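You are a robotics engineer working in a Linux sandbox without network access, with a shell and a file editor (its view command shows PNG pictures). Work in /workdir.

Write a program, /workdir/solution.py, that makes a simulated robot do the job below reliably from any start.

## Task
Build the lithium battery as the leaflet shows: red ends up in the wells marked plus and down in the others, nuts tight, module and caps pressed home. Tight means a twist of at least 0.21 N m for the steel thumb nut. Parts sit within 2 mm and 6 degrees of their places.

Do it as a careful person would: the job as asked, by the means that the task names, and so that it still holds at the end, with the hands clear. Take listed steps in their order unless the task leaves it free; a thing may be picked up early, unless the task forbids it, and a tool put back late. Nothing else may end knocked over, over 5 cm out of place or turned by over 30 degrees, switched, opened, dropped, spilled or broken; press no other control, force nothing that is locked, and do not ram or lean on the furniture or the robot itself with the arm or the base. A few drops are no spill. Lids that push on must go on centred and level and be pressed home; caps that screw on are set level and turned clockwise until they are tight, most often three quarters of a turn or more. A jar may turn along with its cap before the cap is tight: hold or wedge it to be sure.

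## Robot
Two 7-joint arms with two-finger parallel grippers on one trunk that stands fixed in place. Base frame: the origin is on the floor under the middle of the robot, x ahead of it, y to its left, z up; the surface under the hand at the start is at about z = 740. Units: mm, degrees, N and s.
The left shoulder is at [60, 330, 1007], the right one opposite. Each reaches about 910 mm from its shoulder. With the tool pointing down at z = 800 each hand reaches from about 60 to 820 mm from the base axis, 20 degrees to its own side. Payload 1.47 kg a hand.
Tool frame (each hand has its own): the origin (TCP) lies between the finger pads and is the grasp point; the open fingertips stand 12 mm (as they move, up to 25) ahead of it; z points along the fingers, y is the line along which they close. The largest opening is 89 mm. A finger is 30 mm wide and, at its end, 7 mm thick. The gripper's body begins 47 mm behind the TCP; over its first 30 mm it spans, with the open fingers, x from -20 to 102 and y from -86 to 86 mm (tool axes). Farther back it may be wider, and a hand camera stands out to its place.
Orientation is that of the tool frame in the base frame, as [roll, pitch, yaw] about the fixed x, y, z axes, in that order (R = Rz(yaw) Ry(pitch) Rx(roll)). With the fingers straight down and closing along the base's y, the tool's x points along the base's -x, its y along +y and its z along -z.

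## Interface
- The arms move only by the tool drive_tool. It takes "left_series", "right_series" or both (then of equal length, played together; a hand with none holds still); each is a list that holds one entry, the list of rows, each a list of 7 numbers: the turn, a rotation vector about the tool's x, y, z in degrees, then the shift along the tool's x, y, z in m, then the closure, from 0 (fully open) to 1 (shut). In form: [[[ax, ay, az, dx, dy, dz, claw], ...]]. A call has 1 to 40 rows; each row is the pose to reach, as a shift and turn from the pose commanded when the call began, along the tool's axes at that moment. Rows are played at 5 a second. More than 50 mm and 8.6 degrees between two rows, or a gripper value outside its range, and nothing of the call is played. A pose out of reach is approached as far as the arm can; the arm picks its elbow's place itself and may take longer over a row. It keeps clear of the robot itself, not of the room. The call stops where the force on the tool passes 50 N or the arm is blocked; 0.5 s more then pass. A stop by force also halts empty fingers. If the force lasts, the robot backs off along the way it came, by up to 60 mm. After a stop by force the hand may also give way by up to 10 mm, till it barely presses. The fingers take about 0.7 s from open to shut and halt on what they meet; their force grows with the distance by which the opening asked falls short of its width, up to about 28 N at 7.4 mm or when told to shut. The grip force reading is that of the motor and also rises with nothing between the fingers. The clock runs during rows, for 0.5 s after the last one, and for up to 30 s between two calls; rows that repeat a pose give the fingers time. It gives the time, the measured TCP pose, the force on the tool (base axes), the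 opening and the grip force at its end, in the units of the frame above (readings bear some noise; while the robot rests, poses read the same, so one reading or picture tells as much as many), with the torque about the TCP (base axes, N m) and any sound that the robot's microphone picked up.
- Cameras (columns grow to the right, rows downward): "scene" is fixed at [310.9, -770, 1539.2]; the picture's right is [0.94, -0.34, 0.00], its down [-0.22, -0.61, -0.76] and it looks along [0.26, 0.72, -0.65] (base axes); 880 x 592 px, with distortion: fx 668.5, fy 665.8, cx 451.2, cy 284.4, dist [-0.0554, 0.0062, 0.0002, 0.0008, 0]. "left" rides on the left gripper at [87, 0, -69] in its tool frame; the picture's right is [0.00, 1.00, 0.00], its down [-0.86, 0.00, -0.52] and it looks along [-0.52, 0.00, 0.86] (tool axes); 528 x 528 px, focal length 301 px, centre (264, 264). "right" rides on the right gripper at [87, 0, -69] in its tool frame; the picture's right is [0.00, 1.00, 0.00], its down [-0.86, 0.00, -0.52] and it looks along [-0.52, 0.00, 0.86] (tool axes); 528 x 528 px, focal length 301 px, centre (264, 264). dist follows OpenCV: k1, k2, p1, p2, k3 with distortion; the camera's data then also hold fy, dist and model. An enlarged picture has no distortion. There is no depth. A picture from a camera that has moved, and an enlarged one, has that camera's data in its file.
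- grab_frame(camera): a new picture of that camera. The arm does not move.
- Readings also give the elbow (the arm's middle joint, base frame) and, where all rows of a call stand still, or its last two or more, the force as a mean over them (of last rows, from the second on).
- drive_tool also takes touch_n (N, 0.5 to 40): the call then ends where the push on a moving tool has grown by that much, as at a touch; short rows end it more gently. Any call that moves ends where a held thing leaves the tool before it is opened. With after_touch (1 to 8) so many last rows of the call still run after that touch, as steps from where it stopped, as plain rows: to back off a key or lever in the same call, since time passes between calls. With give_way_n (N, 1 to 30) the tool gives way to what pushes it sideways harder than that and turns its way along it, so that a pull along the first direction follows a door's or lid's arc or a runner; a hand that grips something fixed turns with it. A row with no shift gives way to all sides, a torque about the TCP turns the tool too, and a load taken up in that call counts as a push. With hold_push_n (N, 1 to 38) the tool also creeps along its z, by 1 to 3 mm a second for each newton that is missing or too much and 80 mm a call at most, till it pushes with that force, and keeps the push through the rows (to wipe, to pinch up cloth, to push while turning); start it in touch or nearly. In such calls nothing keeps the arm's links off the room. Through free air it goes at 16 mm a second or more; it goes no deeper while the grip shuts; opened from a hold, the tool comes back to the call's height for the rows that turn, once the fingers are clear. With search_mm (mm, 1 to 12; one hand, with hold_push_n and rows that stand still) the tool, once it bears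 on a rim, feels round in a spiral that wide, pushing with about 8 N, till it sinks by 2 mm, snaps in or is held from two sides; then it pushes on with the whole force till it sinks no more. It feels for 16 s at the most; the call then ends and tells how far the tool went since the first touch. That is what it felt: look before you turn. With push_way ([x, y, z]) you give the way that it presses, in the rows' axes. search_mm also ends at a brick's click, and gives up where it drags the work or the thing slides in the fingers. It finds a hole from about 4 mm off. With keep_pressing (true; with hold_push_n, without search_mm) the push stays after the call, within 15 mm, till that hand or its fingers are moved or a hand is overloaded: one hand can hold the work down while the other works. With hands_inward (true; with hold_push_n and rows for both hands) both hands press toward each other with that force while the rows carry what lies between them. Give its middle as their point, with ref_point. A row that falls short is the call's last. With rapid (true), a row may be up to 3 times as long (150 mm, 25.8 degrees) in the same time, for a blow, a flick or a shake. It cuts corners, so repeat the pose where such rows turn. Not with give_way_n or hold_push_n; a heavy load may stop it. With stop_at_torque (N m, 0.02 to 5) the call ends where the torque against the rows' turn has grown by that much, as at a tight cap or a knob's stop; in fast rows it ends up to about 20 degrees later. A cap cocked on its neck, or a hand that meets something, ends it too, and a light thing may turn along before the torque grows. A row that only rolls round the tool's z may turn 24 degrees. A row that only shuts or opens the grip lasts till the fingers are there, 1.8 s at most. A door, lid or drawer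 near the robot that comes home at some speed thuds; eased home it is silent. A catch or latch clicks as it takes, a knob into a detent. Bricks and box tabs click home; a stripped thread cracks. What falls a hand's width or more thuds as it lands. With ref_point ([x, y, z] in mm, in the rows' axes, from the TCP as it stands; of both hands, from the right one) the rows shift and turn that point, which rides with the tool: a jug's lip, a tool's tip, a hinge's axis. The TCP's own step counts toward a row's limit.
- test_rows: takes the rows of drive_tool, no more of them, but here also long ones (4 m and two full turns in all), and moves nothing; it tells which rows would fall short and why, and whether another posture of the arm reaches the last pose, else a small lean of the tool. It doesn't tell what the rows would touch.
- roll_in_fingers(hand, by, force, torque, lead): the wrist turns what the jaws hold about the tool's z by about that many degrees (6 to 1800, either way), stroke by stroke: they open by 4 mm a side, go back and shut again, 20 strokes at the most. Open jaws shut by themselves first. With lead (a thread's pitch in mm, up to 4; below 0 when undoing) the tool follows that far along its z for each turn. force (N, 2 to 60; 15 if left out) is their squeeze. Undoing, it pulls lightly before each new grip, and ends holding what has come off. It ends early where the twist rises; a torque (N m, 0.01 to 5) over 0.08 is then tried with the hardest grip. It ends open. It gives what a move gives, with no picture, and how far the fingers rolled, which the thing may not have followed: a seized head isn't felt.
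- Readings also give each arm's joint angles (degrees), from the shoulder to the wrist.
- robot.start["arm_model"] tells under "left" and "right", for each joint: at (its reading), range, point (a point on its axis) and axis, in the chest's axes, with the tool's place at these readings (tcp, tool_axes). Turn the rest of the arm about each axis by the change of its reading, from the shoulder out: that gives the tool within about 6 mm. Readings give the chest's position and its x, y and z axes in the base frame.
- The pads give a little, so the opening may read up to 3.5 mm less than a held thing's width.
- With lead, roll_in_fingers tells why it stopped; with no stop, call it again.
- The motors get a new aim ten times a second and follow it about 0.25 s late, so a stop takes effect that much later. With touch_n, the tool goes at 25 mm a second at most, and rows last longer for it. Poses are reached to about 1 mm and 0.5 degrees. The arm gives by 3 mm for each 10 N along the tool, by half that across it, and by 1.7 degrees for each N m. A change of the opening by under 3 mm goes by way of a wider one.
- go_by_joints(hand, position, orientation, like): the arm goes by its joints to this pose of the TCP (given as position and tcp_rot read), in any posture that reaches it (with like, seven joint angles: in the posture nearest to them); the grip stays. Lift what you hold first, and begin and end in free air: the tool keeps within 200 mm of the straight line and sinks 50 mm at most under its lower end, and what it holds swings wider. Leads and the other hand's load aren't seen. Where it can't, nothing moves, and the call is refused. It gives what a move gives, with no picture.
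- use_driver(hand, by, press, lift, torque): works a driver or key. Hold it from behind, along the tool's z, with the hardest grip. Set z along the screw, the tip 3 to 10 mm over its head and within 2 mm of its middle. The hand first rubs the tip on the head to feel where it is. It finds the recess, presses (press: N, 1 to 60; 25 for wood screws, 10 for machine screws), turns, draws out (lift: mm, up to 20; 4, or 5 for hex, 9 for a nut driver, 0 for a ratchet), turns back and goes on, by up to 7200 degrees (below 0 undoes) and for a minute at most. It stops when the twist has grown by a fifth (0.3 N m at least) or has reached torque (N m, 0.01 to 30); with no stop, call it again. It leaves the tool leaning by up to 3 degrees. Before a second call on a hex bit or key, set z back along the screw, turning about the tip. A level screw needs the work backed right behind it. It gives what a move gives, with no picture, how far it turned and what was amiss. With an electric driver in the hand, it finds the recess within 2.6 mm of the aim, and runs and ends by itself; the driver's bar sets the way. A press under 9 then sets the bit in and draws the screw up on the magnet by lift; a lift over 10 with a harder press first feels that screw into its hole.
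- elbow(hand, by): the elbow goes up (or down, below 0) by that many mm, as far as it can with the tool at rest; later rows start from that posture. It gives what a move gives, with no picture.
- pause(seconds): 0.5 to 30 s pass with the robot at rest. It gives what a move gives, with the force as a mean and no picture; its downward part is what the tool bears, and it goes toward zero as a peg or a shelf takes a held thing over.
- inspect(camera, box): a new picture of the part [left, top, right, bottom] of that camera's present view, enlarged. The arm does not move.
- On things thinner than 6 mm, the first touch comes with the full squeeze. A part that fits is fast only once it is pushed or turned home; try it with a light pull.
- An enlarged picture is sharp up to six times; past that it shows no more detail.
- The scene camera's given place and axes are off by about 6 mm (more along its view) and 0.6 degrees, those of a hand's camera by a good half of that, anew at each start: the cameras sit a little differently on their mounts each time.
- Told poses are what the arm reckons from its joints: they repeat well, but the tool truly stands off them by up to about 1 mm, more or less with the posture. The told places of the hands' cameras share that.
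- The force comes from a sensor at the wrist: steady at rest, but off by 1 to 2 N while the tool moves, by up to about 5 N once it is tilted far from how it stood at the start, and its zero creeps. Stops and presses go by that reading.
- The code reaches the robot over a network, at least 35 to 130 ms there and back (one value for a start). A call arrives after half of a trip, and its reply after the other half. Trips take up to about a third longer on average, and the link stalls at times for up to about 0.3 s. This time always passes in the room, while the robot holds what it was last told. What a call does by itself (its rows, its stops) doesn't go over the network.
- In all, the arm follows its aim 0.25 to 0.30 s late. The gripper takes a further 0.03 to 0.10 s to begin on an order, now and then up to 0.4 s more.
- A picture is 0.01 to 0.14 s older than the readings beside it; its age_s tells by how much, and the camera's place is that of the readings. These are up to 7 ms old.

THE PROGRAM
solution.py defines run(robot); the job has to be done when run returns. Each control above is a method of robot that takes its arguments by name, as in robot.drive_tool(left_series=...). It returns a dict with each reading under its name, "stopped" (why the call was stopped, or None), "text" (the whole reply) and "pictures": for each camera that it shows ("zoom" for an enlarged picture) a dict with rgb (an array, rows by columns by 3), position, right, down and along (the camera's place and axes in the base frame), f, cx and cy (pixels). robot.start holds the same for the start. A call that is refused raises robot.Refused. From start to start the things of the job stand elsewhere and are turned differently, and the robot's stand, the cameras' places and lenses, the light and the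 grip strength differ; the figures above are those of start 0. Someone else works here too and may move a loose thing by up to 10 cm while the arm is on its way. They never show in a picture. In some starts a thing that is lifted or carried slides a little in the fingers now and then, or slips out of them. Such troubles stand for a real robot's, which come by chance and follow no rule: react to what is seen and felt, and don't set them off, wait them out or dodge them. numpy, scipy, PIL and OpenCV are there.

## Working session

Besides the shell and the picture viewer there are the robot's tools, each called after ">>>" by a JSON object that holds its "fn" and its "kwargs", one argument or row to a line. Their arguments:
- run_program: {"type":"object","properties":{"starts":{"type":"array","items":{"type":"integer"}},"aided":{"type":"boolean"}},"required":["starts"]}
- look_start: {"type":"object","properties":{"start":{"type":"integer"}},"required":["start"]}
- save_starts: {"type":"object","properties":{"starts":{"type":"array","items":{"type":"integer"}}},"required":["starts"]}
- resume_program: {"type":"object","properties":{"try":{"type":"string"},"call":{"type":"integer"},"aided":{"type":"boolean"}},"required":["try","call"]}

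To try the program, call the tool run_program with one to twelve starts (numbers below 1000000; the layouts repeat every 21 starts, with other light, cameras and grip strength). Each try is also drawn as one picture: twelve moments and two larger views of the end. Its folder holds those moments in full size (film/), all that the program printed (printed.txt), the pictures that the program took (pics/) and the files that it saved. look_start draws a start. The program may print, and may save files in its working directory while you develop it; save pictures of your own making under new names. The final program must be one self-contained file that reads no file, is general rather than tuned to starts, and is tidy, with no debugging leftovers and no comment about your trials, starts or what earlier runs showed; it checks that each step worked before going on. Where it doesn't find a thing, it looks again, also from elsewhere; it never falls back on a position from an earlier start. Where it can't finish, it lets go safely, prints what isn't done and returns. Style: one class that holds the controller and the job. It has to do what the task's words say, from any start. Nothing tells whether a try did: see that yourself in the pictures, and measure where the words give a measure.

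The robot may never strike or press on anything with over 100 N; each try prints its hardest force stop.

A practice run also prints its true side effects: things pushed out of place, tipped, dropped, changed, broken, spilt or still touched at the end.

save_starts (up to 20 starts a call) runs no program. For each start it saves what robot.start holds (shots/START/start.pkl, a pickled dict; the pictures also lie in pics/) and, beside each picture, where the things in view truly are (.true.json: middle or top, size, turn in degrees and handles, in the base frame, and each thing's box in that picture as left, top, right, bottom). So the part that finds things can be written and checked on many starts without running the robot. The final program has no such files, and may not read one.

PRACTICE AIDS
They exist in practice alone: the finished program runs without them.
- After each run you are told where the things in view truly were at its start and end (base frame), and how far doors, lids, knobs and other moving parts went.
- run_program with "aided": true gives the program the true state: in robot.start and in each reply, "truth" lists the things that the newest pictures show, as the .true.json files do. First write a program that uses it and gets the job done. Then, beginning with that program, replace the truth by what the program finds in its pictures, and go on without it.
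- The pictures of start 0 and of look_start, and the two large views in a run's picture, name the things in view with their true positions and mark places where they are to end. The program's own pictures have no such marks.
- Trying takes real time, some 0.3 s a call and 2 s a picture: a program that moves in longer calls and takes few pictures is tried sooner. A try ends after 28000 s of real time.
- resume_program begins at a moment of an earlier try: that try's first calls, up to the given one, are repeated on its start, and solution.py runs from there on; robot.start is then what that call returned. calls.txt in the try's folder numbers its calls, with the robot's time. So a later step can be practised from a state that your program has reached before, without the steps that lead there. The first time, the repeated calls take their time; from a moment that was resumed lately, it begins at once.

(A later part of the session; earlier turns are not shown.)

>>> {"fn": "run_program", "kwargs": {
  "starts": [133,139,141,143,146,129,140,144,126,131,134,137]
}}

```text
start 133: the program ran to its end; ended at 1678 s after 884 calls; force stops 0; side effects: none; picture: runs/025_start133/film.png
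truly, at the start (base frame, mm): lithium cell middle [481.0, 291.0, 775.0], turned -61.0 degrees; lithium cell middle [457.0, 214.0, 786.0], turned -55.0 degrees; lithium cell middle [515.0, 112.0, 786.0], turned 25.0 degrees; lithium cell middle [581.0, 236.0, 786.0], turned -166.0 degrees; lithium cell middle [697.0, 327.0, 775.0], turned -24.0 degrees; lithium cell middle [581.0, 112.0, 786.0], turned 51.0 degrees; lithium cell middle [623.0, 334.0, 775.0], turned -108.0 degrees; lithium cell middle [647.0, 174.0, 786.0], turned 44.0 degrees; lithium cell middle [647.0, 112.0, 786.0], turned -51.0 degrees; lithium cell middle [802.0, 165.0, 775.0], turned 22.0 degrees; lithium cell middle [713.0, 174.0, 786.0], turned -3.0 degrees; lithium cell middle [775.0, 239.0, 786.0], turned 5.0 degrees; cell divider middle [620.0, -289.0, 784.0], turned 0.0 degrees; contact lid middle [525.0, -89.0, 765.0], turned -90.0 degrees; steel thumb nut middle [773.0, -291.0, 762.0], turned -162.0 degrees; steel thumb nut middle [672.0, -478.0, 751.0], turned 2.0 degrees
truly, at the end (base frame, mm): lithium cell middle [719.0, -148.0, 795.0], turned -57.0 degrees; lithium cell middle [719.0, -68.0, 795.0], turned -59.0 degrees; lithium cell middle [719.0, -108.0, 795.0], turned 75.0 degrees; lithium cell middle [653.0, -68.0, 795.0], turned -162.0 degrees; lithium cell middle [718.0, 11.0, 795.0], turned -64.0 degrees; lithium cell middle [719.0, -28.0, 795.0], turned 84.0 degrees; lithium cell middle [652.0, -29.0, 795.0], turned -135.0 degrees; lithium cell middle [652.0, 11.0, 795.0], turned 66.0 degrees; lithium cell middle [718.0, -188.0, 795.0], turned -25.0 degrees; lithium cell middle [652.0, -189.0, 795.0], turned -8.0 degrees; lithium cell middle [652.0, -149.0, 795.0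], turned -21.0 degrees; lithium cell middle [652.0, -109.0, 795.0], turned -96.0 degrees; contact lid middle [686.0, -89.0, 836.0], turned -90.0 degrees; steel thumb nut middle [685.0, 49.0, 846.0], turned -29.0 degrees; steel thumb nut middle [685.0, -225.0, 845.0], turned 69.0 degrees; balancer module middle [686.0, -88.0, 851.0], turned -90.0 degrees
Trouble: the left hand cannot reach [655. -75. 961.]

start 139: the program did not end by itself; ended at 140 s after 74 calls; force stops 0; side effects: none; picture: runs/025_start139/film.png
truly, at the start (base frame, mm): lithium cell middle [473.0, 331.0, 786.0], turned 4.0 degrees; lithium cell middle [634.0, 427.0, 775.0], turned -78.0 degrees; lithium cell middle [515.0, 212.0, 786.0], turned 25.0 degrees; lithium cell middle [581.0, 336.0, 786.0], turned -166.0 degrees; lithium cell middle [571.0, 414.0, 775.0], turned 63.0 degrees; lithium cell middle [581.0, 212.0, 786.0], turned 51.0 degrees; lithium cell middle [797.0, 205.0, 775.0], turned -105.0 degrees; lithium cell middle [647.0, 274.0, 786.0], turned 44.0 degrees; lithium cell middle [647.0, 212.0, 786.0], turned -51.0 degrees; lithium cell middle [776.0, 406.0, 775.0], turned -99.0 degrees; lithium cell middle [713.0, 274.0, 786.0], turned -3.0 degrees; lithium cell middle [796.0, 23.0, 775.0], turned 124.0 degrees; cell divider middle [620.0, -189.0, 784.0], turned 0.0 degrees; contact lid middle [525.0, 11.0, 765.0], turned -90.0 degrees; steel thumb nut middle [449.0, -316.0, 762.0], turned 14.0 degrees; steel thumb nut middle [628.0, -266.0, 762.0], turned 79.0 degrees
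truly, at the end (base frame, mm): lithium cell middle [473.0, 331.0, 786.0], turned 4.0 degrees; lithium cell middle [634.0, 427.0, 775.0], turned -78.0 degrees; lithium cell middle [515.0, 212.0, 786.0], turned 25.0 degrees; lithium cell middle [581.0, 336.0, 786.0], turned -166.0 degrees; lithium cell middle [571.0, 414.0, 775.0], turned 63.0 degrees; lithium cell middle [581.0, 212.0, 786.0], turned 51.0 degrees; lithium cell middle [797.0, 205.0, 775.0], turned -105.0 degrees; lithium cell middle [647.0, 274.0, 786.0], turned 44.0 degrees; lithium cell middle [647.0, 212.0, 786.0], turned -51.0 degrees; lithium cell middle [776.0, 406.0, 775.0], turned -99.0 degrees; lithium cell middle [713.0, 274.0, 786.0], turned -3.0 degrees; lithium cell middle [796.0, 23.0, 775.0], turned 124.0 degrees; cell divider middle [620.0, -189.0, 784.0], turned 0.0 degrees; contact lid middle [525.0, 11.0, 765.0], turned -90.0 degrees; steel thumb nut middle [449.0, -316.0, 762.0], turned 14.0 degrees; steel thumb nut middle [628.0, -266.0, 762.0], turned 79.0 degrees

start 141: the program ran to its end; ended at 1799 s after 897 calls; force stops 0; side effects: none; picture: runs/025_start141/film.png
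truly, at the start (base frame, mm): lithium cell middle [739.0, 392.0, 775.0], turned 133.0 degrees; lithium cell middle [842.0, 210.0, 756.0], turned 89.0 degrees; lithium cell middle [515.0, 212.0, 786.0], turned 25.0 degrees; lithium cell middle [581.0, 336.0, 786.0], turned -166.0 degrees; lithium cell middle [760.0, 276.0, 786.0], turned -95.0 degrees; lithium cell middle [581.0, 212.0, 786.0], turned 51.0 degrees; lithium cell middle [605.0, 418.0, 775.0], turned -153.0 degrees; lithium cell middle [647.0, 274.0, 786.0], turned 44.0 degrees; lithium cell middle [647.0, 212.0, 786.0], turned -51.0 degrees; lithium cell middle [536.0, 443.0, 756.0], turned -1.0 degrees; lithium cell middle [713.0, 274.0, 786.0], turned -3.0 degrees; lithium cell middle [447.0, 301.0, 786.0], turned 77.0 degrees; cell divider middle [620.0, -189.0, 784.0], turned 0.0 degrees; contact lid middle [525.0, 11.0, 765.0], turned -90.0 degrees; steel thumb nut middle [508.0, -392.0, 751.0], turned -125.0 degrees; steel thumb nut middle [646.0, -253.0, 762.0], turned -154.0 degrees
truly, at the end (base frame, mm): lithium cell middle [653.0, 71.0, 795.0], turned -174.0 degrees; lithium cell middle [652.0, -89.0, 795.0], turned 20.0 degrees; lithium cell middle [718.0, -89.0, 795.0], turned 44.0 degrees; lithium cell middle [653.0, -49.0, 795.0], turned 100.0 degrees; lithium cell middle [719.0, 31.0, 795.0], turned 175.0 degrees; lithium cell middle [718.0, -9.0, 795.0], turned 85.0 degrees; lithium cell middle [719.0, 111.0, 795.0], turned -172.0 degrees; lithium cell middle [653.0, 31.0, 795.0], turned 112.0 degrees; lithium cell middle [653.0, 111.0, 795.0], turned -3.0 degrees; lithium cell middle [652.0, -9.0, 795.0], turned -27.0 degrees; lithium cell middle [718.0, 71.0, 795.0], turned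 -71.0 degrees; lithium cell middle [719.0, -49.0, 795.0], turned 77.0 degrees; cell divider middle [685.0, 11.0, 793.0], turned 90.0 degrees; contact lid middle [686.0, 11.0, 836.0], turned -90.0 degrees; steel thumb nut middle [685.0, -126.0, 845.0], turned -109.0 degrees; steel thumb nut middle [685.0, 148.0, 846.0], turned 102.0 degrees

start 143: the program ran to its end; ended at 1827 s after 925 calls; force stops 0; side effects: none; picture: runs/025_start143/film.png
truly, at the start (base frame, mm): lithium cell middle [488.0, 391.0, 756.0], turned -2.0 degrees; lithium cell middle [685.0, 363.0, 775.0], turned 48.0 degrees; lithium cell middle [515.0, 162.0, 786.0], turned 25.0 degrees; lithium cell middle [581.0, 286.0, 786.0], turned -166.0 degrees; lithium cell middle [581.0, 224.0, 786.0], turned -137.0 degrees; lithium cell middle [581.0, 162.0, 786.0], turned 51.0 degrees; lithium cell middle [680.0, 306.0, 786.0], turned 102.0 degrees; lithium cell middle [647.0, 224.0, 786.0], turned 44.0 degrees; lithium cell middle [647.0, 162.0, 786.0], turned -51.0 degrees; lithium cell middle [574.0, 342.0, 775.0], turned 94.0 degrees; lithium cell middle [713.0, 224.0, 786.0], turned -3.0 degrees; lithium cell middle [455.0, 174.0, 786.0], turned 57.0 degrees; cell divider middle [620.0, -239.0, 784.0], turned 0.0 degrees; contact lid middle [497.0, -36.0, 765.0], turned -77.0 degrees; steel thumb nut middle [795.0, -128.0, 751.0], turned -72.0 degrees; steel thumb nut middle [496.0, -433.0, 751.0], turned 20.0 degrees
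truly, at the end (base frame, mm): lithium cell middle [652.0, -138.0, 795.0], turned -64.0 degrees; lithium cell middle [652.0, 21.0, 795.0], turned 118.0 degrees; lithium cell middle [718.0, -138.0, 795.0], turned 81.0 degrees; lithium cell middle [652.0, -99.0, 795.0], turned -177.0 degrees; lithium cell middle [718.0, -19.0, 795.0], turned -111.0 degrees; lithium cell middle [652.0, 62.0, 795.0], turned 17.0 degrees; lithium cell middle [718.0, 62.0, 795.0], turned 95.0 degrees; lithium cell middle [652.0, -19.0, 795.0], turned -65.0 degrees; lithium cell middle [718.0, -58.0, 795.0], turned 15.0 degrees; lithium cell middle [652.0, -59.0, 795.0], turned -22.0 degrees; lithium cell middle [718.0, 21.0, 795.0], turned -104.0 degrees; lithium cell middle [718.0, -99.0, 795.0], turned 121.0 degrees; cell divider middle [685.0, -38.0, 793.0], turned 90.0 degrees; contact lid middle [685.0, -39.0, 836.0], turned -90.0 degrees; steel thumb nut middle [685.0, -176.0, 845.0], turned 100.0 degrees; steel thumb nut middle [685.0, 98.0, 845.0], turned -160.0 degrees

start 146: the program ran to its end; ended at 1463 s after 752 calls; force stops 0; side effects: none; picture: runs/025_start146/film.png
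truly, at the start (base frame, mm): lithium cell middle [536.0, 476.0, 775.0], turned -101.0 degrees; lithium cell middle [438.0, 352.0, 786.0], turned 21.0 degrees; lithium cell middle [465.0, 262.0, 786.0], turned 25.0 degrees; lithium cell middle [531.0, 386.0, 786.0], turned -166.0 degrees; lithium cell middle [474.0, 453.0, 775.0], turned -126.0 degrees; lithium cell middle [531.0, 262.0, 786.0], turned 51.0 degrees; lithium cell middle [707.0, 259.0, 786.0], turned -109.0 degrees; lithium cell middle [597.0, 324.0, 786.0], turned 44.0 degrees; lithium cell middle [597.0, 262.0, 786.0], turned -51.0 degrees; lithium cell middle [722.0, 463.0, 775.0], turned -76.0 degrees; lithium cell middle [663.0, 324.0, 786.0], turned -3.0 degrees; lithium cell middle [416.0, 445.0, 775.0], turned 49.0 degrees; cell divider middle [570.0, -139.0, 784.0], turned 0.0 degrees; contact lid middle [475.0, 61.0, 765.0], turned -90.0 degrees; steel thumb nut middle [421.0, -140.0, 762.0], turned 9.0 degrees; steel thumb nut middle [611.0, -181.0, 762.0], turned -68.0 degrees
truly, at the end (base frame, mm): lithium cell middle [668.0, 1.0, 795.0], turned 143.0 degrees; lithium cell middle [602.0, 121.0, 795.0], turned 66.0 degrees; lithium cell middle [602.0, 1.0, 795.0], turned -90.0 degrees; lithium cell middle [602.0, 81.0, 795.0], turned -111.0 degrees; lithium cell middle [602.0, 41.0, 795.0], turned -99.0 degrees; lithium cell middle [668.0, 40.0, 795.0], turned -34.0 degrees; lithium cell middle [668.0, 161.0, 795.0], turned -113.0 degrees; lithium cell middle [668.0, -39.0, 795.0], turned -94.0 degrees; lithium cell middle [602.0, 161.0, 795.0], turned -52.0 degrees; lithium cell middle [668.0, 81.0, 795.0], turned -177.0 degrees; lithium cell middle [668.0, 120.0, 795.0],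 turned -104.0 degrees; lithium cell middle [602.0, -39.0, 795.0], turned -82.0 degrees; cell divider middle [635.0, 60.0, 793.0], turned -90.0 degrees; contact lid middle [635.0, 61.0, 836.0], turned -90.0 degrees; steel thumb nut middle [635.0, -76.0, 845.0], turned -80.0 degrees; balancer module middle [636.0, 61.0, 851.0], turned -90.0 degrees

start 129: the program ran to its end; ended at 2192 s after 1016 calls; force stops 0; side effects: none; picture: runs/025_start129/film.png
truly, at the start (base frame, mm): lithium cell middle [560.0, 383.0, 756.0], turned -180.0 degrees; lithium cell middle [575.0, 250.0, 786.0], turned -136.0 degrees; lithium cell middle [315.0, 162.0, 786.0], turned 25.0 degrees; lithium cell middle [381.0, 286.0, 786.0], turned -166.0 degrees; lithium cell middle [253.0, 228.0, 786.0], turned 145.0 degrees; lithium cell middle [381.0, 162.0, 786.0], turned 51.0 degrees; lithium cell middle [610.0, 91.0, 775.0], turned -15.0 degrees; lithium cell middle [447.0, 224.0, 786.0], turned 44.0 degrees; lithium cell middle [447.0, 162.0, 786.0], turned -51.0 degrees; lithium cell middle [405.0, 360.0, 775.0], turned -85.0 degrees; lithium cell middle [513.0, 224.0, 786.0], turned -3.0 degrees; lithium cell middle [332.0, 355.0, 775.0], turned 22.0 degrees; cell divider middle [420.0, -239.0, 784.0], turned 0.0 degrees; contact lid middle [325.0, -39.0, 765.0], turned -90.0 degrees; steel thumb nut middle [370.0, -451.0, 751.0], turned 17.0 degrees; steel thumb nut middle [612.0, -102.0, 751.0], turned 75.0 degrees
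truly, at the end (base frame, mm): lithium cell middle [452.0, -100.0, 795.0], turned 13.0 degrees; lithium cell middle [518.0, -19.0, 795.0], turned 174.0 degrees; lithium cell middle [452.0, -19.0, 795.0], turned -91.0 degrees; lithium cell middle [452.0, 61.0, 795.0], turned -144.0 degrees; lithium cell middle [452.0, -59.0, 795.0], turned 28.0 degrees; lithium cell middle [452.0, -139.0, 795.0], turned 83.0 degrees; lithium cell middle [518.0, 61.0, 795.0], turned -19.0 degrees; lithium cell middle [518.0, -139.0, 795.0], turned -20.0 degrees; lithium cell middle [518.0, -59.0, 795.0], turned -92.0 degrees; lithium cell middle [452.0, 21.0, 795.0], turned 165.0 degrees; lithium cell middle [518.0, 21.0, 795.0], turned -78.0 degrees; lithium cell middle [518.0, -99.0, 795.0], turned -68.0 degrees; contact lid middle [485.0, -39.0, 836.0], turned -90.0 degrees; steel thumb nut middle [391.0, 450.0, 754.0], turned -76.0 degrees; steel thumb nut middle [485.0, 98.0, 846.0], turned -85.0 degrees; balancer module middle [626.0, -343.0, 755.0], turned -63.0 degrees
Trouble: the cell slipped out of the fingers
Trouble: the cell slipped out of the fingers
Trouble: the nut is not where it was
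Trouble: the nut slipped out of the fingers
Trouble: the nut is not where it was
Trouble: the nut slipped out of the fingers
Trouble: the nut is not where it was
Trouble: the nut is not where it was
Stopped, as a step failed again and again.  Not done: nut in its place (1 x), nut run down (1 x), nut tight (3 x), module in its place (1 x), black cap in its place (1 x), red cap in its place (1 x)

start 140: the program ran to its end; ended at 1802 s after 1062 calls; force stops 0; side effects: none; picture: runs/025_start140/film.png
truly, at the start (base frame, mm): lithium cell middle [279.0, 346.0, 775.0], turned 71.0 degrees; lithium cell middle [254.0, 272.0, 786.0], turned -94.0 degrees; lithium cell middle [315.0, 162.0, 786.0], turned 25.0 degrees; lithium cell middle [381.0, 286.0, 786.0], turned -166.0 degrees; lithium cell middle [608.0, 211.0, 775.0], turned -161.0 degrees; lithium cell middle [381.0, 162.0, 786.0], turned 51.0 degrees; lithium cell middle [485.0, 353.0, 775.0], turned 20.0 degrees; lithium cell middle [447.0, 224.0, 786.0], turned 44.0 degrees; lithium cell middle [447.0, 162.0, 786.0], turned -51.0 degrees; lithium cell middle [551.0, 284.0, 786.0], turned -21.0 degrees; lithium cell middle [513.0, 224.0, 786.0], turned -3.0 degrees; lithium cell middle [608.0, -17.0, 775.0], turned 142.0 degrees; cell divider middle [420.0, -239.0, 784.0], turned 0.0 degrees; contact lid middle [325.0, -39.0, 765.0], turned -90.0 degrees; steel thumb nut middle [591.0, -78.0, 753.0], turned -71.0 degrees; steel thumb nut middle [394.0, -417.0, 754.0], turned -179.0 degrees
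truly, at the end (base frame, mm): lithium cell middle [452.0, -60.0, 795.0], turned -60.0 degrees; lithium cell middle [452.0, 20.0, 795.0], turned 157.0 degrees; lithium cell middle [452.0, -19.0, 795.0], turned -85.0 degrees; lithium cell middle [452.0, -99.0, 795.0], turned -131.0 degrees; lithium cell middle [519.0, -19.0, 795.0], turned 99.0 degrees; lithium cell middle [518.0, 22.0, 795.0], turned 95.0 degrees; lithium cell middle [452.0, -139.0, 795.0], turned -89.0 degrees; lithium cell middle [518.0, -140.0, 795.0], turned 4.0 degrees; lithium cell middle [453.0, 61.0, 795.0], turned -41.0 degrees; lithium cell middle [518.0, -100.0, 795.0], turned -100.0 degrees; lithium cell middle [518.0, -60.0, 795.0], turned -100.0 degrees; lithium cell middle [519.0, 61.0, 795.0], turned 176.0 degrees; cell divider middle [486.0, -37.0, 808.0], turned 90.0 degrees; contact lid middle [335.0, 22.0, 765.0], turned -90.0 degrees; steel thumb nut middle [591.0, -78.0, 753.0], turned -70.0 degrees; steel thumb nut middle [394.0, -417.0, 754.0], turned -179.0 degrees
Trouble: the cell slipped out of the fingers
Trouble: the cell slipped out of the fingers
Trouble: the divider slipped out of the fingers
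Trouble: the lid does not go into its place
Trouble: the lid does not go into its place
Trouble: the lid is not where it was
Trouble: the lid does not go into its place
Trouble: the lid does not go into its place
Stopped, as a step failed again and again.  Not done: lid in its place (1 x), nut in its place (2 x), nut run down (2 x), nut tight (3 x), module in its place (1 x), black cap in its place (1 x), red cap in its place (1 x)

start 144: the program ran to its end; ended at 1812 s after 865 calls; force stops 0; side effects: none; picture: runs/025_start144/film.png
truly, at the start (base frame, mm): lithium cell middle [316.0, 285.0, 775.0], turned -1.0 degrees; lithium cell middle [699.0, 98.0, 775.0], turned -78.0 degrees; lithium cell middle [415.0, 212.0, 786.0], turned 25.0 degrees; lithium cell middle [481.0, 336.0, 786.0], turned -166.0 degrees; lithium cell middle [699.0, 157.0, 775.0], turned 24.0 degrees; lithium cell middle [481.0, 212.0, 786.0], turned 51.0 degrees; lithium cell middle [445.0, 400.0, 775.0], turned 46.0 degrees; lithium cell middle [547.0, 274.0, 786.0], turned 44.0 degrees; lithium cell middle [547.0, 212.0, 786.0], turned -51.0 degrees; lithium cell middle [737.0, 300.0, 756.0], turned 91.0 degrees; lithium cell middle [613.0, 274.0, 786.0], turned -3.0 degrees; lithium cell middle [475.0, 149.0, 786.0], turned -59.0 degrees; cell divider middle [520.0, -189.0, 784.0], turned 0.0 degrees; contact lid middle [357.0, 11.0, 765.0], turned -91.0 degrees; steel thumb nut middle [515.0, -366.0, 754.0], turned -179.0 degrees; steel thumb nut middle [708.0, -190.0, 751.0], turned 25.0 degrees
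truly, at the end (base frame, mm): lithium cell middle [552.0, 71.0, 795.0], turned 70.0 degrees; lithium cell middle [618.0, 31.0, 795.0], turned -133.0 degrees; lithium cell middle [551.0, -49.0, 795.0], turned -91.0 degrees; lithium cell middle [552.0, 31.0, 795.0], turned 78.0 degrees; lithium cell middle [618.0, 111.0, 795.0], turned 62.0 degrees; lithium cell middle [552.0, 111.0, 795.0], turned 73.0 degrees; lithium cell middle [551.0, -9.0, 795.0], turned -89.0 degrees; lithium cell middle [618.0, -89.0, 795.0], turned -8.0 degrees; lithium cell middle [618.0, -9.0, 795.0], turned -92.0 degrees; lithium cell middle [552.0, -89.0, 795.0], turned -87.0 degrees; lithium cell middle [618.0, 71.0, 795.0], turned -86.0 degrees; lithium cell middle [618.0, -49.0, 795.0], turned -89.0 degrees; cell divider middle [585.0, 12.0, 793.0], turned 90.0 degrees; contact lid middle [585.0, 11.0, 836.0], turned -90.0 degrees; steel thumb nut middle [585.0, -126.0, 845.0], turned -147.0 degrees; steel thumb nut middle [584.0, 148.0, 845.0], turned -168.0 degrees

start 126: the program ran to its end; ended at 2309 s after 1078 calls; force stops 0; side effects: none; picture: runs/025_start126/film.png
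truly, at the start (base frame, mm): lithium cell middle [317.0, 301.0, 775.0], turned 61.0 degrees; lithium cell middle [598.0, 340.0, 775.0], turned -16.0 degrees; lithium cell middle [415.0, 162.0, 786.0], turned 25.0 degrees; lithium cell middle [481.0, 286.0, 786.0], turned -166.0 degrees; lithium cell middle [669.0, 363.0, 775.0], turned -80.0 degrees; lithium cell middle [481.0, 162.0, 786.0], turned 51.0 degrees; lithium cell middle [539.0, 372.0, 756.0], turned 179.0 degrees; lithium cell middle [547.0, 224.0, 786.0], turned 44.0 degrees; lithium cell middle [547.0, 162.0, 786.0], turned -51.0 degrees; lithium cell middle [741.0, 247.0, 756.0], turned -91.0 degrees; lithium cell middle [613.0, 224.0, 786.0], turned -3.0 degrees; lithium cell middle [747.0, 200.0, 756.0], turned -90.0 degrees; cell divider middle [520.0, -239.0, 784.0], turned 0.0 degrees; contact lid middle [439.0, -56.0, 765.0], turned 96.0 degrees; steel thumb nut middle [734.0, -381.0, 751.0], turned -111.0 degrees; steel thumb nut middle [701.0, -282.0, 751.0], turned 64.0 degrees
truly, at the end (base frame, mm): lithium cell middle [618.0, -99.0, 795.0], turned 42.0 degrees; lithium cell middle [618.0, -20.0, 795.0], turned -102.0 degrees; lithium cell middle [552.0, -99.0, 795.0], turned -91.0 degrees; lithium cell middle [552.0, -19.0, 795.0], turned 89.0 degrees; lithium cell middle [619.0, 61.0, 795.0], turned -99.0 degrees; lithium cell middle [552.0, 61.0, 795.0], turned 43.0 degrees; lithium cell middle [552.0, -139.0, 795.0], turned -119.0 degrees; lithium cell middle [617.0, -59.0, 795.0], turned -1.0 degrees; lithium cell middle [618.0, -138.0, 795.0], turned 34.0 degrees; lithium cell middle [552.0, 21.0, 795.0], turned -124.0 degrees; lithium cell middle [618.0, 21.0, 795.0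], turned -86.0 degrees; lithium cell middle [552.0, -59.0, 795.0], turned -138.0 degrees; contact lid middle [585.0, -39.0, 836.0], turned -90.0 degrees; steel thumb nut middle [584.0, -176.0, 845.0], turned 159.0 degrees; steel thumb nut middle [585.0, 98.0, 846.0], turned -132.0 degrees; balancer module middle [585.0, -39.0, 851.0], turned -90.0 degrees
Trouble: the cell is not where it was

start 131: the program ran to its end; ended at 1523 s after 766 calls; force stops 0; side effects: none; picture: runs/025_start131/film.png
truly, at the start (base frame, mm): lithium cell middle [343.0, 179.0, 786.0], turned -90.0 degrees; lithium cell middle [323.0, -26.0, 775.0], turned 126.0 degrees; lithium cell middle [415.0, 162.0, 786.0], turned 25.0 degrees; lithium cell middle [481.0, 286.0, 786.0], turned -166.0 degrees; lithium cell middle [320.0, 286.0, 775.0], turned 59.0 degrees; lithium cell middle [481.0, 162.0, 786.0], turned 51.0 degrees; lithium cell middle [490.0, 367.0, 775.0], turned -42.0 degrees; lithium cell middle [547.0, 224.0, 786.0], turned 44.0 degrees; lithium cell middle [547.0, 162.0, 786.0], turned -51.0 degrees; lithium cell middle [738.0, 70.0, 756.0], turned 89.0 degrees; lithium cell middle [613.0, 224.0, 786.0], turned -3.0 degrees; lithium cell middle [674.0, 363.0, 775.0], turned 2.0 degrees; cell divider middle [520.0, -239.0, 784.0], turned 0.0 degrees; contact lid middle [425.0, -39.0, 765.0], turned -90.0 degrees; steel thumb nut middle [465.0, -294.0, 762.0], turned 26.0 degrees; steel thumb nut middle [556.0, -416.0, 754.0], turned 179.0 degrees
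truly, at the end (base frame, mm): lithium cell middle [553.0, 21.0, 795.0], turned -130.0 degrees; lithium cell middle [618.0, -98.0, 795.0], turned -174.0 degrees; lithium cell middle [553.0, 61.0, 795.0], turned 17.0 degrees; lithium cell middle [552.0, -19.0, 795.0], turned -72.0 degrees; lithium cell middle [553.0, -59.0, 795.0], turned -58.0 degrees; lithium cell middle [618.0, -138.0, 795.0], turned 106.0 degrees; lithium cell middle [619.0, -19.0, 795.0], turned -167.0 degrees; lithium cell middle [608.0, 93.0, 791.0], turned 26.0 degrees; lithium cell middle [618.0, -58.0, 795.0], turned 30.0 degrees; lithium cell middle [552.0, -98.0, 795.0], turned 146.0 degrees; lithium cell middle [618.0, 21.0, 795.0], turned -86.0 degrees; lithium cell middle [619.0, 60.0, 796.0], turned -34.0 degrees; cell divider middle [520.0, -239.0, 784.0], turned 0.0 degrees; contact lid middle [425.0, -39.0, 765.0], turned -90.0 degrees; steel thumb nut middle [465.0, -294.0, 762.0], turned 26.0 degrees; steel thumb nut middle [556.0, -416.0, 754.0], turned 179.0 degrees
Trouble: the cell slipped out of the fingers
Trouble: the cell slipped out of the fingers
Trouble: the cell does not sit in its place
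Trouble: the cell is not where it was
Trouble: no cell is in sight
Trouble: no cell is in sight
Trouble: no cell is in sight
Trouble: no cell is in sight
Trouble: no cell is in sight
Stopped, as a step failed again and again.  Not done: cell in its place (1 x), divider in its place (1 x), lid in its place (1 x), nut in its place (2 x), nut run down (2 x), nut tight (3 x), module in its place (1 x), black cap in its place (1 x), red cap in its place (1 x)

start 134: the program ran to its end; ended at 1921 s after 1022 calls; force stops 0; side effects: none; picture: runs/025_start134/film.png
truly, at the start (base frame, mm): lithium cell middle [574.0, 269.0, 786.0], turned -26.0 degrees; lithium cell middle [274.0, 285.0, 786.0], turned -151.0 degrees; lithium cell middle [315.0, 162.0, 786.0], turned 25.0 degrees; lithium cell middle [381.0, 286.0, 786.0], turned -166.0 degrees; lithium cell middle [243.0, 141.0, 786.0], turned 1.0 degrees; lithium cell middle [381.0, 162.0, 786.0], turned 51.0 degrees; lithium cell middle [649.0, 132.0, 756.0], turned 91.0 degrees; lithium cell middle [447.0, 224.0, 786.0], turned 44.0 degrees; lithium cell middle [447.0, 162.0, 786.0], turned -51.0 degrees; lithium cell middle [596.0, 197.0, 775.0], turned -6.0 degrees; lithium cell middle [513.0, 224.0, 786.0], turned -3.0 degrees; lithium cell middle [302.0, 348.0, 775.0], turned -133.0 degrees; cell divider middle [420.0, -239.0, 784.0], turned 0.0 degrees; contact lid middle [325.0, -39.0, 765.0], turned -90.0 degrees; steel thumb nut middle [263.0, -262.0, 762.0], turned -167.0 degrees; balancer module middle [607.0, -179.0, 751.0], turned -70.0 degrees
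truly, at the end (base frame, mm): lithium cell middle [519.0, -19.0, 795.0], turned -105.0 degrees; lithium cell middle [453.0, 20.0, 795.0], turned 93.0 degrees; lithium cell middle [452.0, -20.0, 795.0], turned -18.0 degrees; lithium cell middle [453.0, -99.0, 795.0], turned 163.0 degrees; lithium cell middle [453.0, -59.0, 795.0], turned -47.0 degrees; lithium cell middle [519.0, -139.0, 795.0], turned -12.0 degrees; lithium cell middle [452.0, -139.0, 795.0], turned -109.0 degrees; lithium cell middle [519.0, -59.0, 795.0], turned 11.0 degrees; lithium cell middle [453.0, 61.0, 795.0], turned -25.0 degrees; lithium cell middle [519.0, 61.0, 795.0], turned -10.0 degrees; lithium cell middle [518.0, 20.0, 795.0], turned -81.0 degrees; lithium cell middle [519.0, -99.0, 795.0], turned 119.0 degrees; contact lid middle [486.0, -39.0, 836.0], turned -90.0 degrees; steel thumb nut middle [485.0, 98.0, 845.0], turned -92.0 degrees; steel thumb nut middle [485.0, -176.0, 845.0], turned -144.0 degrees; balancer module middle [486.0, -39.0, 851.0], turned -90.0 degrees
Trouble: the cell slipped out of the fingers
Trouble: the black cap does not go into its place
Trouble: the right hand cannot reach [ 211. -341.  881.]
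Trouble: the right hand cannot reach [ 211. -341.  881.]

start 137: the program ran to its end; ended at 1356 s after 637 calls; force stops 0; side effects: cells on the floor; picture: runs/025_start137/film.png
truly, at the start (base frame, mm): lithium cell middle [318.0, 257.0, 775.0], turned 12.0 degrees; lithium cell middle [340.0, 349.0, 775.0], turned -8.0 degrees; lithium cell middle [415.0, 162.0, 786.0], turned 25.0 degrees; lithium cell middle [481.0, 286.0, 786.0], turned -166.0 degrees; lithium cell middle [572.0, 356.0, 775.0], turned 2.0 degrees; lithium cell middle [481.0, 162.0, 786.0], turned 51.0 degrees; lithium cell middle [708.0, 154.0, 775.0], turned 50.0 degrees; lithium cell middle [547.0, 224.0, 786.0], turned 44.0 degrees; lithium cell middle [547.0, 162.0, 786.0], turned -51.0 degrees; lithium cell middle [492.0, 340.0, 775.0], turned 171.0 degrees; lithium cell middle [613.0, 224.0, 786.0], turned -3.0 degrees; lithium cell middle [320.0, 197.0, 775.0], turned 54.0 degrees; cell divider middle [520.0, -239.0, 784.0], turned 0.0 degrees; contact lid middle [425.0, -39.0, 765.0], turned -90.0 degrees; steel thumb nut middle [369.0, -363.0, 762.0], turned -106.0 degrees; steel thumb nut middle [469.0, -461.0, 751.0], turned 171.0 degrees
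truly, at the end (base frame, mm): lithium cell middle [77.0, 259.0, 16.0], turned -89.0 degrees; lithium cell middle [618.0, -99.0, 795.0], turned -64.0 degrees; lithium cell middle [552.0, 62.0, 795.0], turned 18.0 degrees; lithium cell middle [552.0, -99.0, 795.0], turned 96.0 degrees; lithium cell middle [553.0, -59.0, 795.0], turned -64.0 degrees; lithium cell middle [618.0, -138.0, 795.0], turned 107.0 degrees; lithium cell middle [618.0, 61.0, 795.0], turned 47.0 degrees; lithium cell middle [552.0, -18.0, 795.0], turned 47.0 degrees; lithium cell middle [619.0, -59.0, 795.0], turned -89.0 degrees; lithium cell middle [618.0, -19.0, 795.0], turned 29.0 degrees; lithium cell middle [618.0, 21.0, 795.0], turned -86.0 degrees; lithium cell middle [552.0, 22.0, 795.0], turned 16.0 degrees; cell divider middle [520.0, -239.0, 784.0], turned 0.0 degrees; contact lid middle [425.0, -39.0, 765.0], turned -90.0 degrees; steel thumb nut middle [369.0, -363.0, 762.0], turned -106.0 degrees; steel thumb nut middle [469.0, -461.0, 751.0], turned 171.0 degrees
Trouble: the cell slipped out of the fingers
Trouble: the cell slipped out of the fingers
Trouble: no cell is in sight
Trouble: no cell is in sight
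Trouble: no cell is in sight
Trouble: the cell is not where it was
Trouble: no cell is in sight
Stopped, as a step failed again and again.  Not done: cell in its place (1 x), divider in its place (1 x), lid in its place (1 x), nut in its place (2 x), nut run down (2 x), nut tight (3 x), module in its place (1 x), black cap in its place (1 x), red cap in its place (1 x)
```

```bash
cd /workdir; ls runs | tail -15; wc -l src/*.py
```

```text
023_start6
023_start7
024_start6
025_start126
025_start129
025_start131
025_start133
025_start134
025_start137
025_start139
025_start140
025_start141
025_start143
025_start144
025_start146
  318 src/a_head.py
  175 src/a_more.py
  130 src/b_core.py
  169 src/c_sight.py
  112 src/d_find.py
  160 src/e_look.py
  129 src/f_plan.py
  415 src/g_job.py
 1608 total
```

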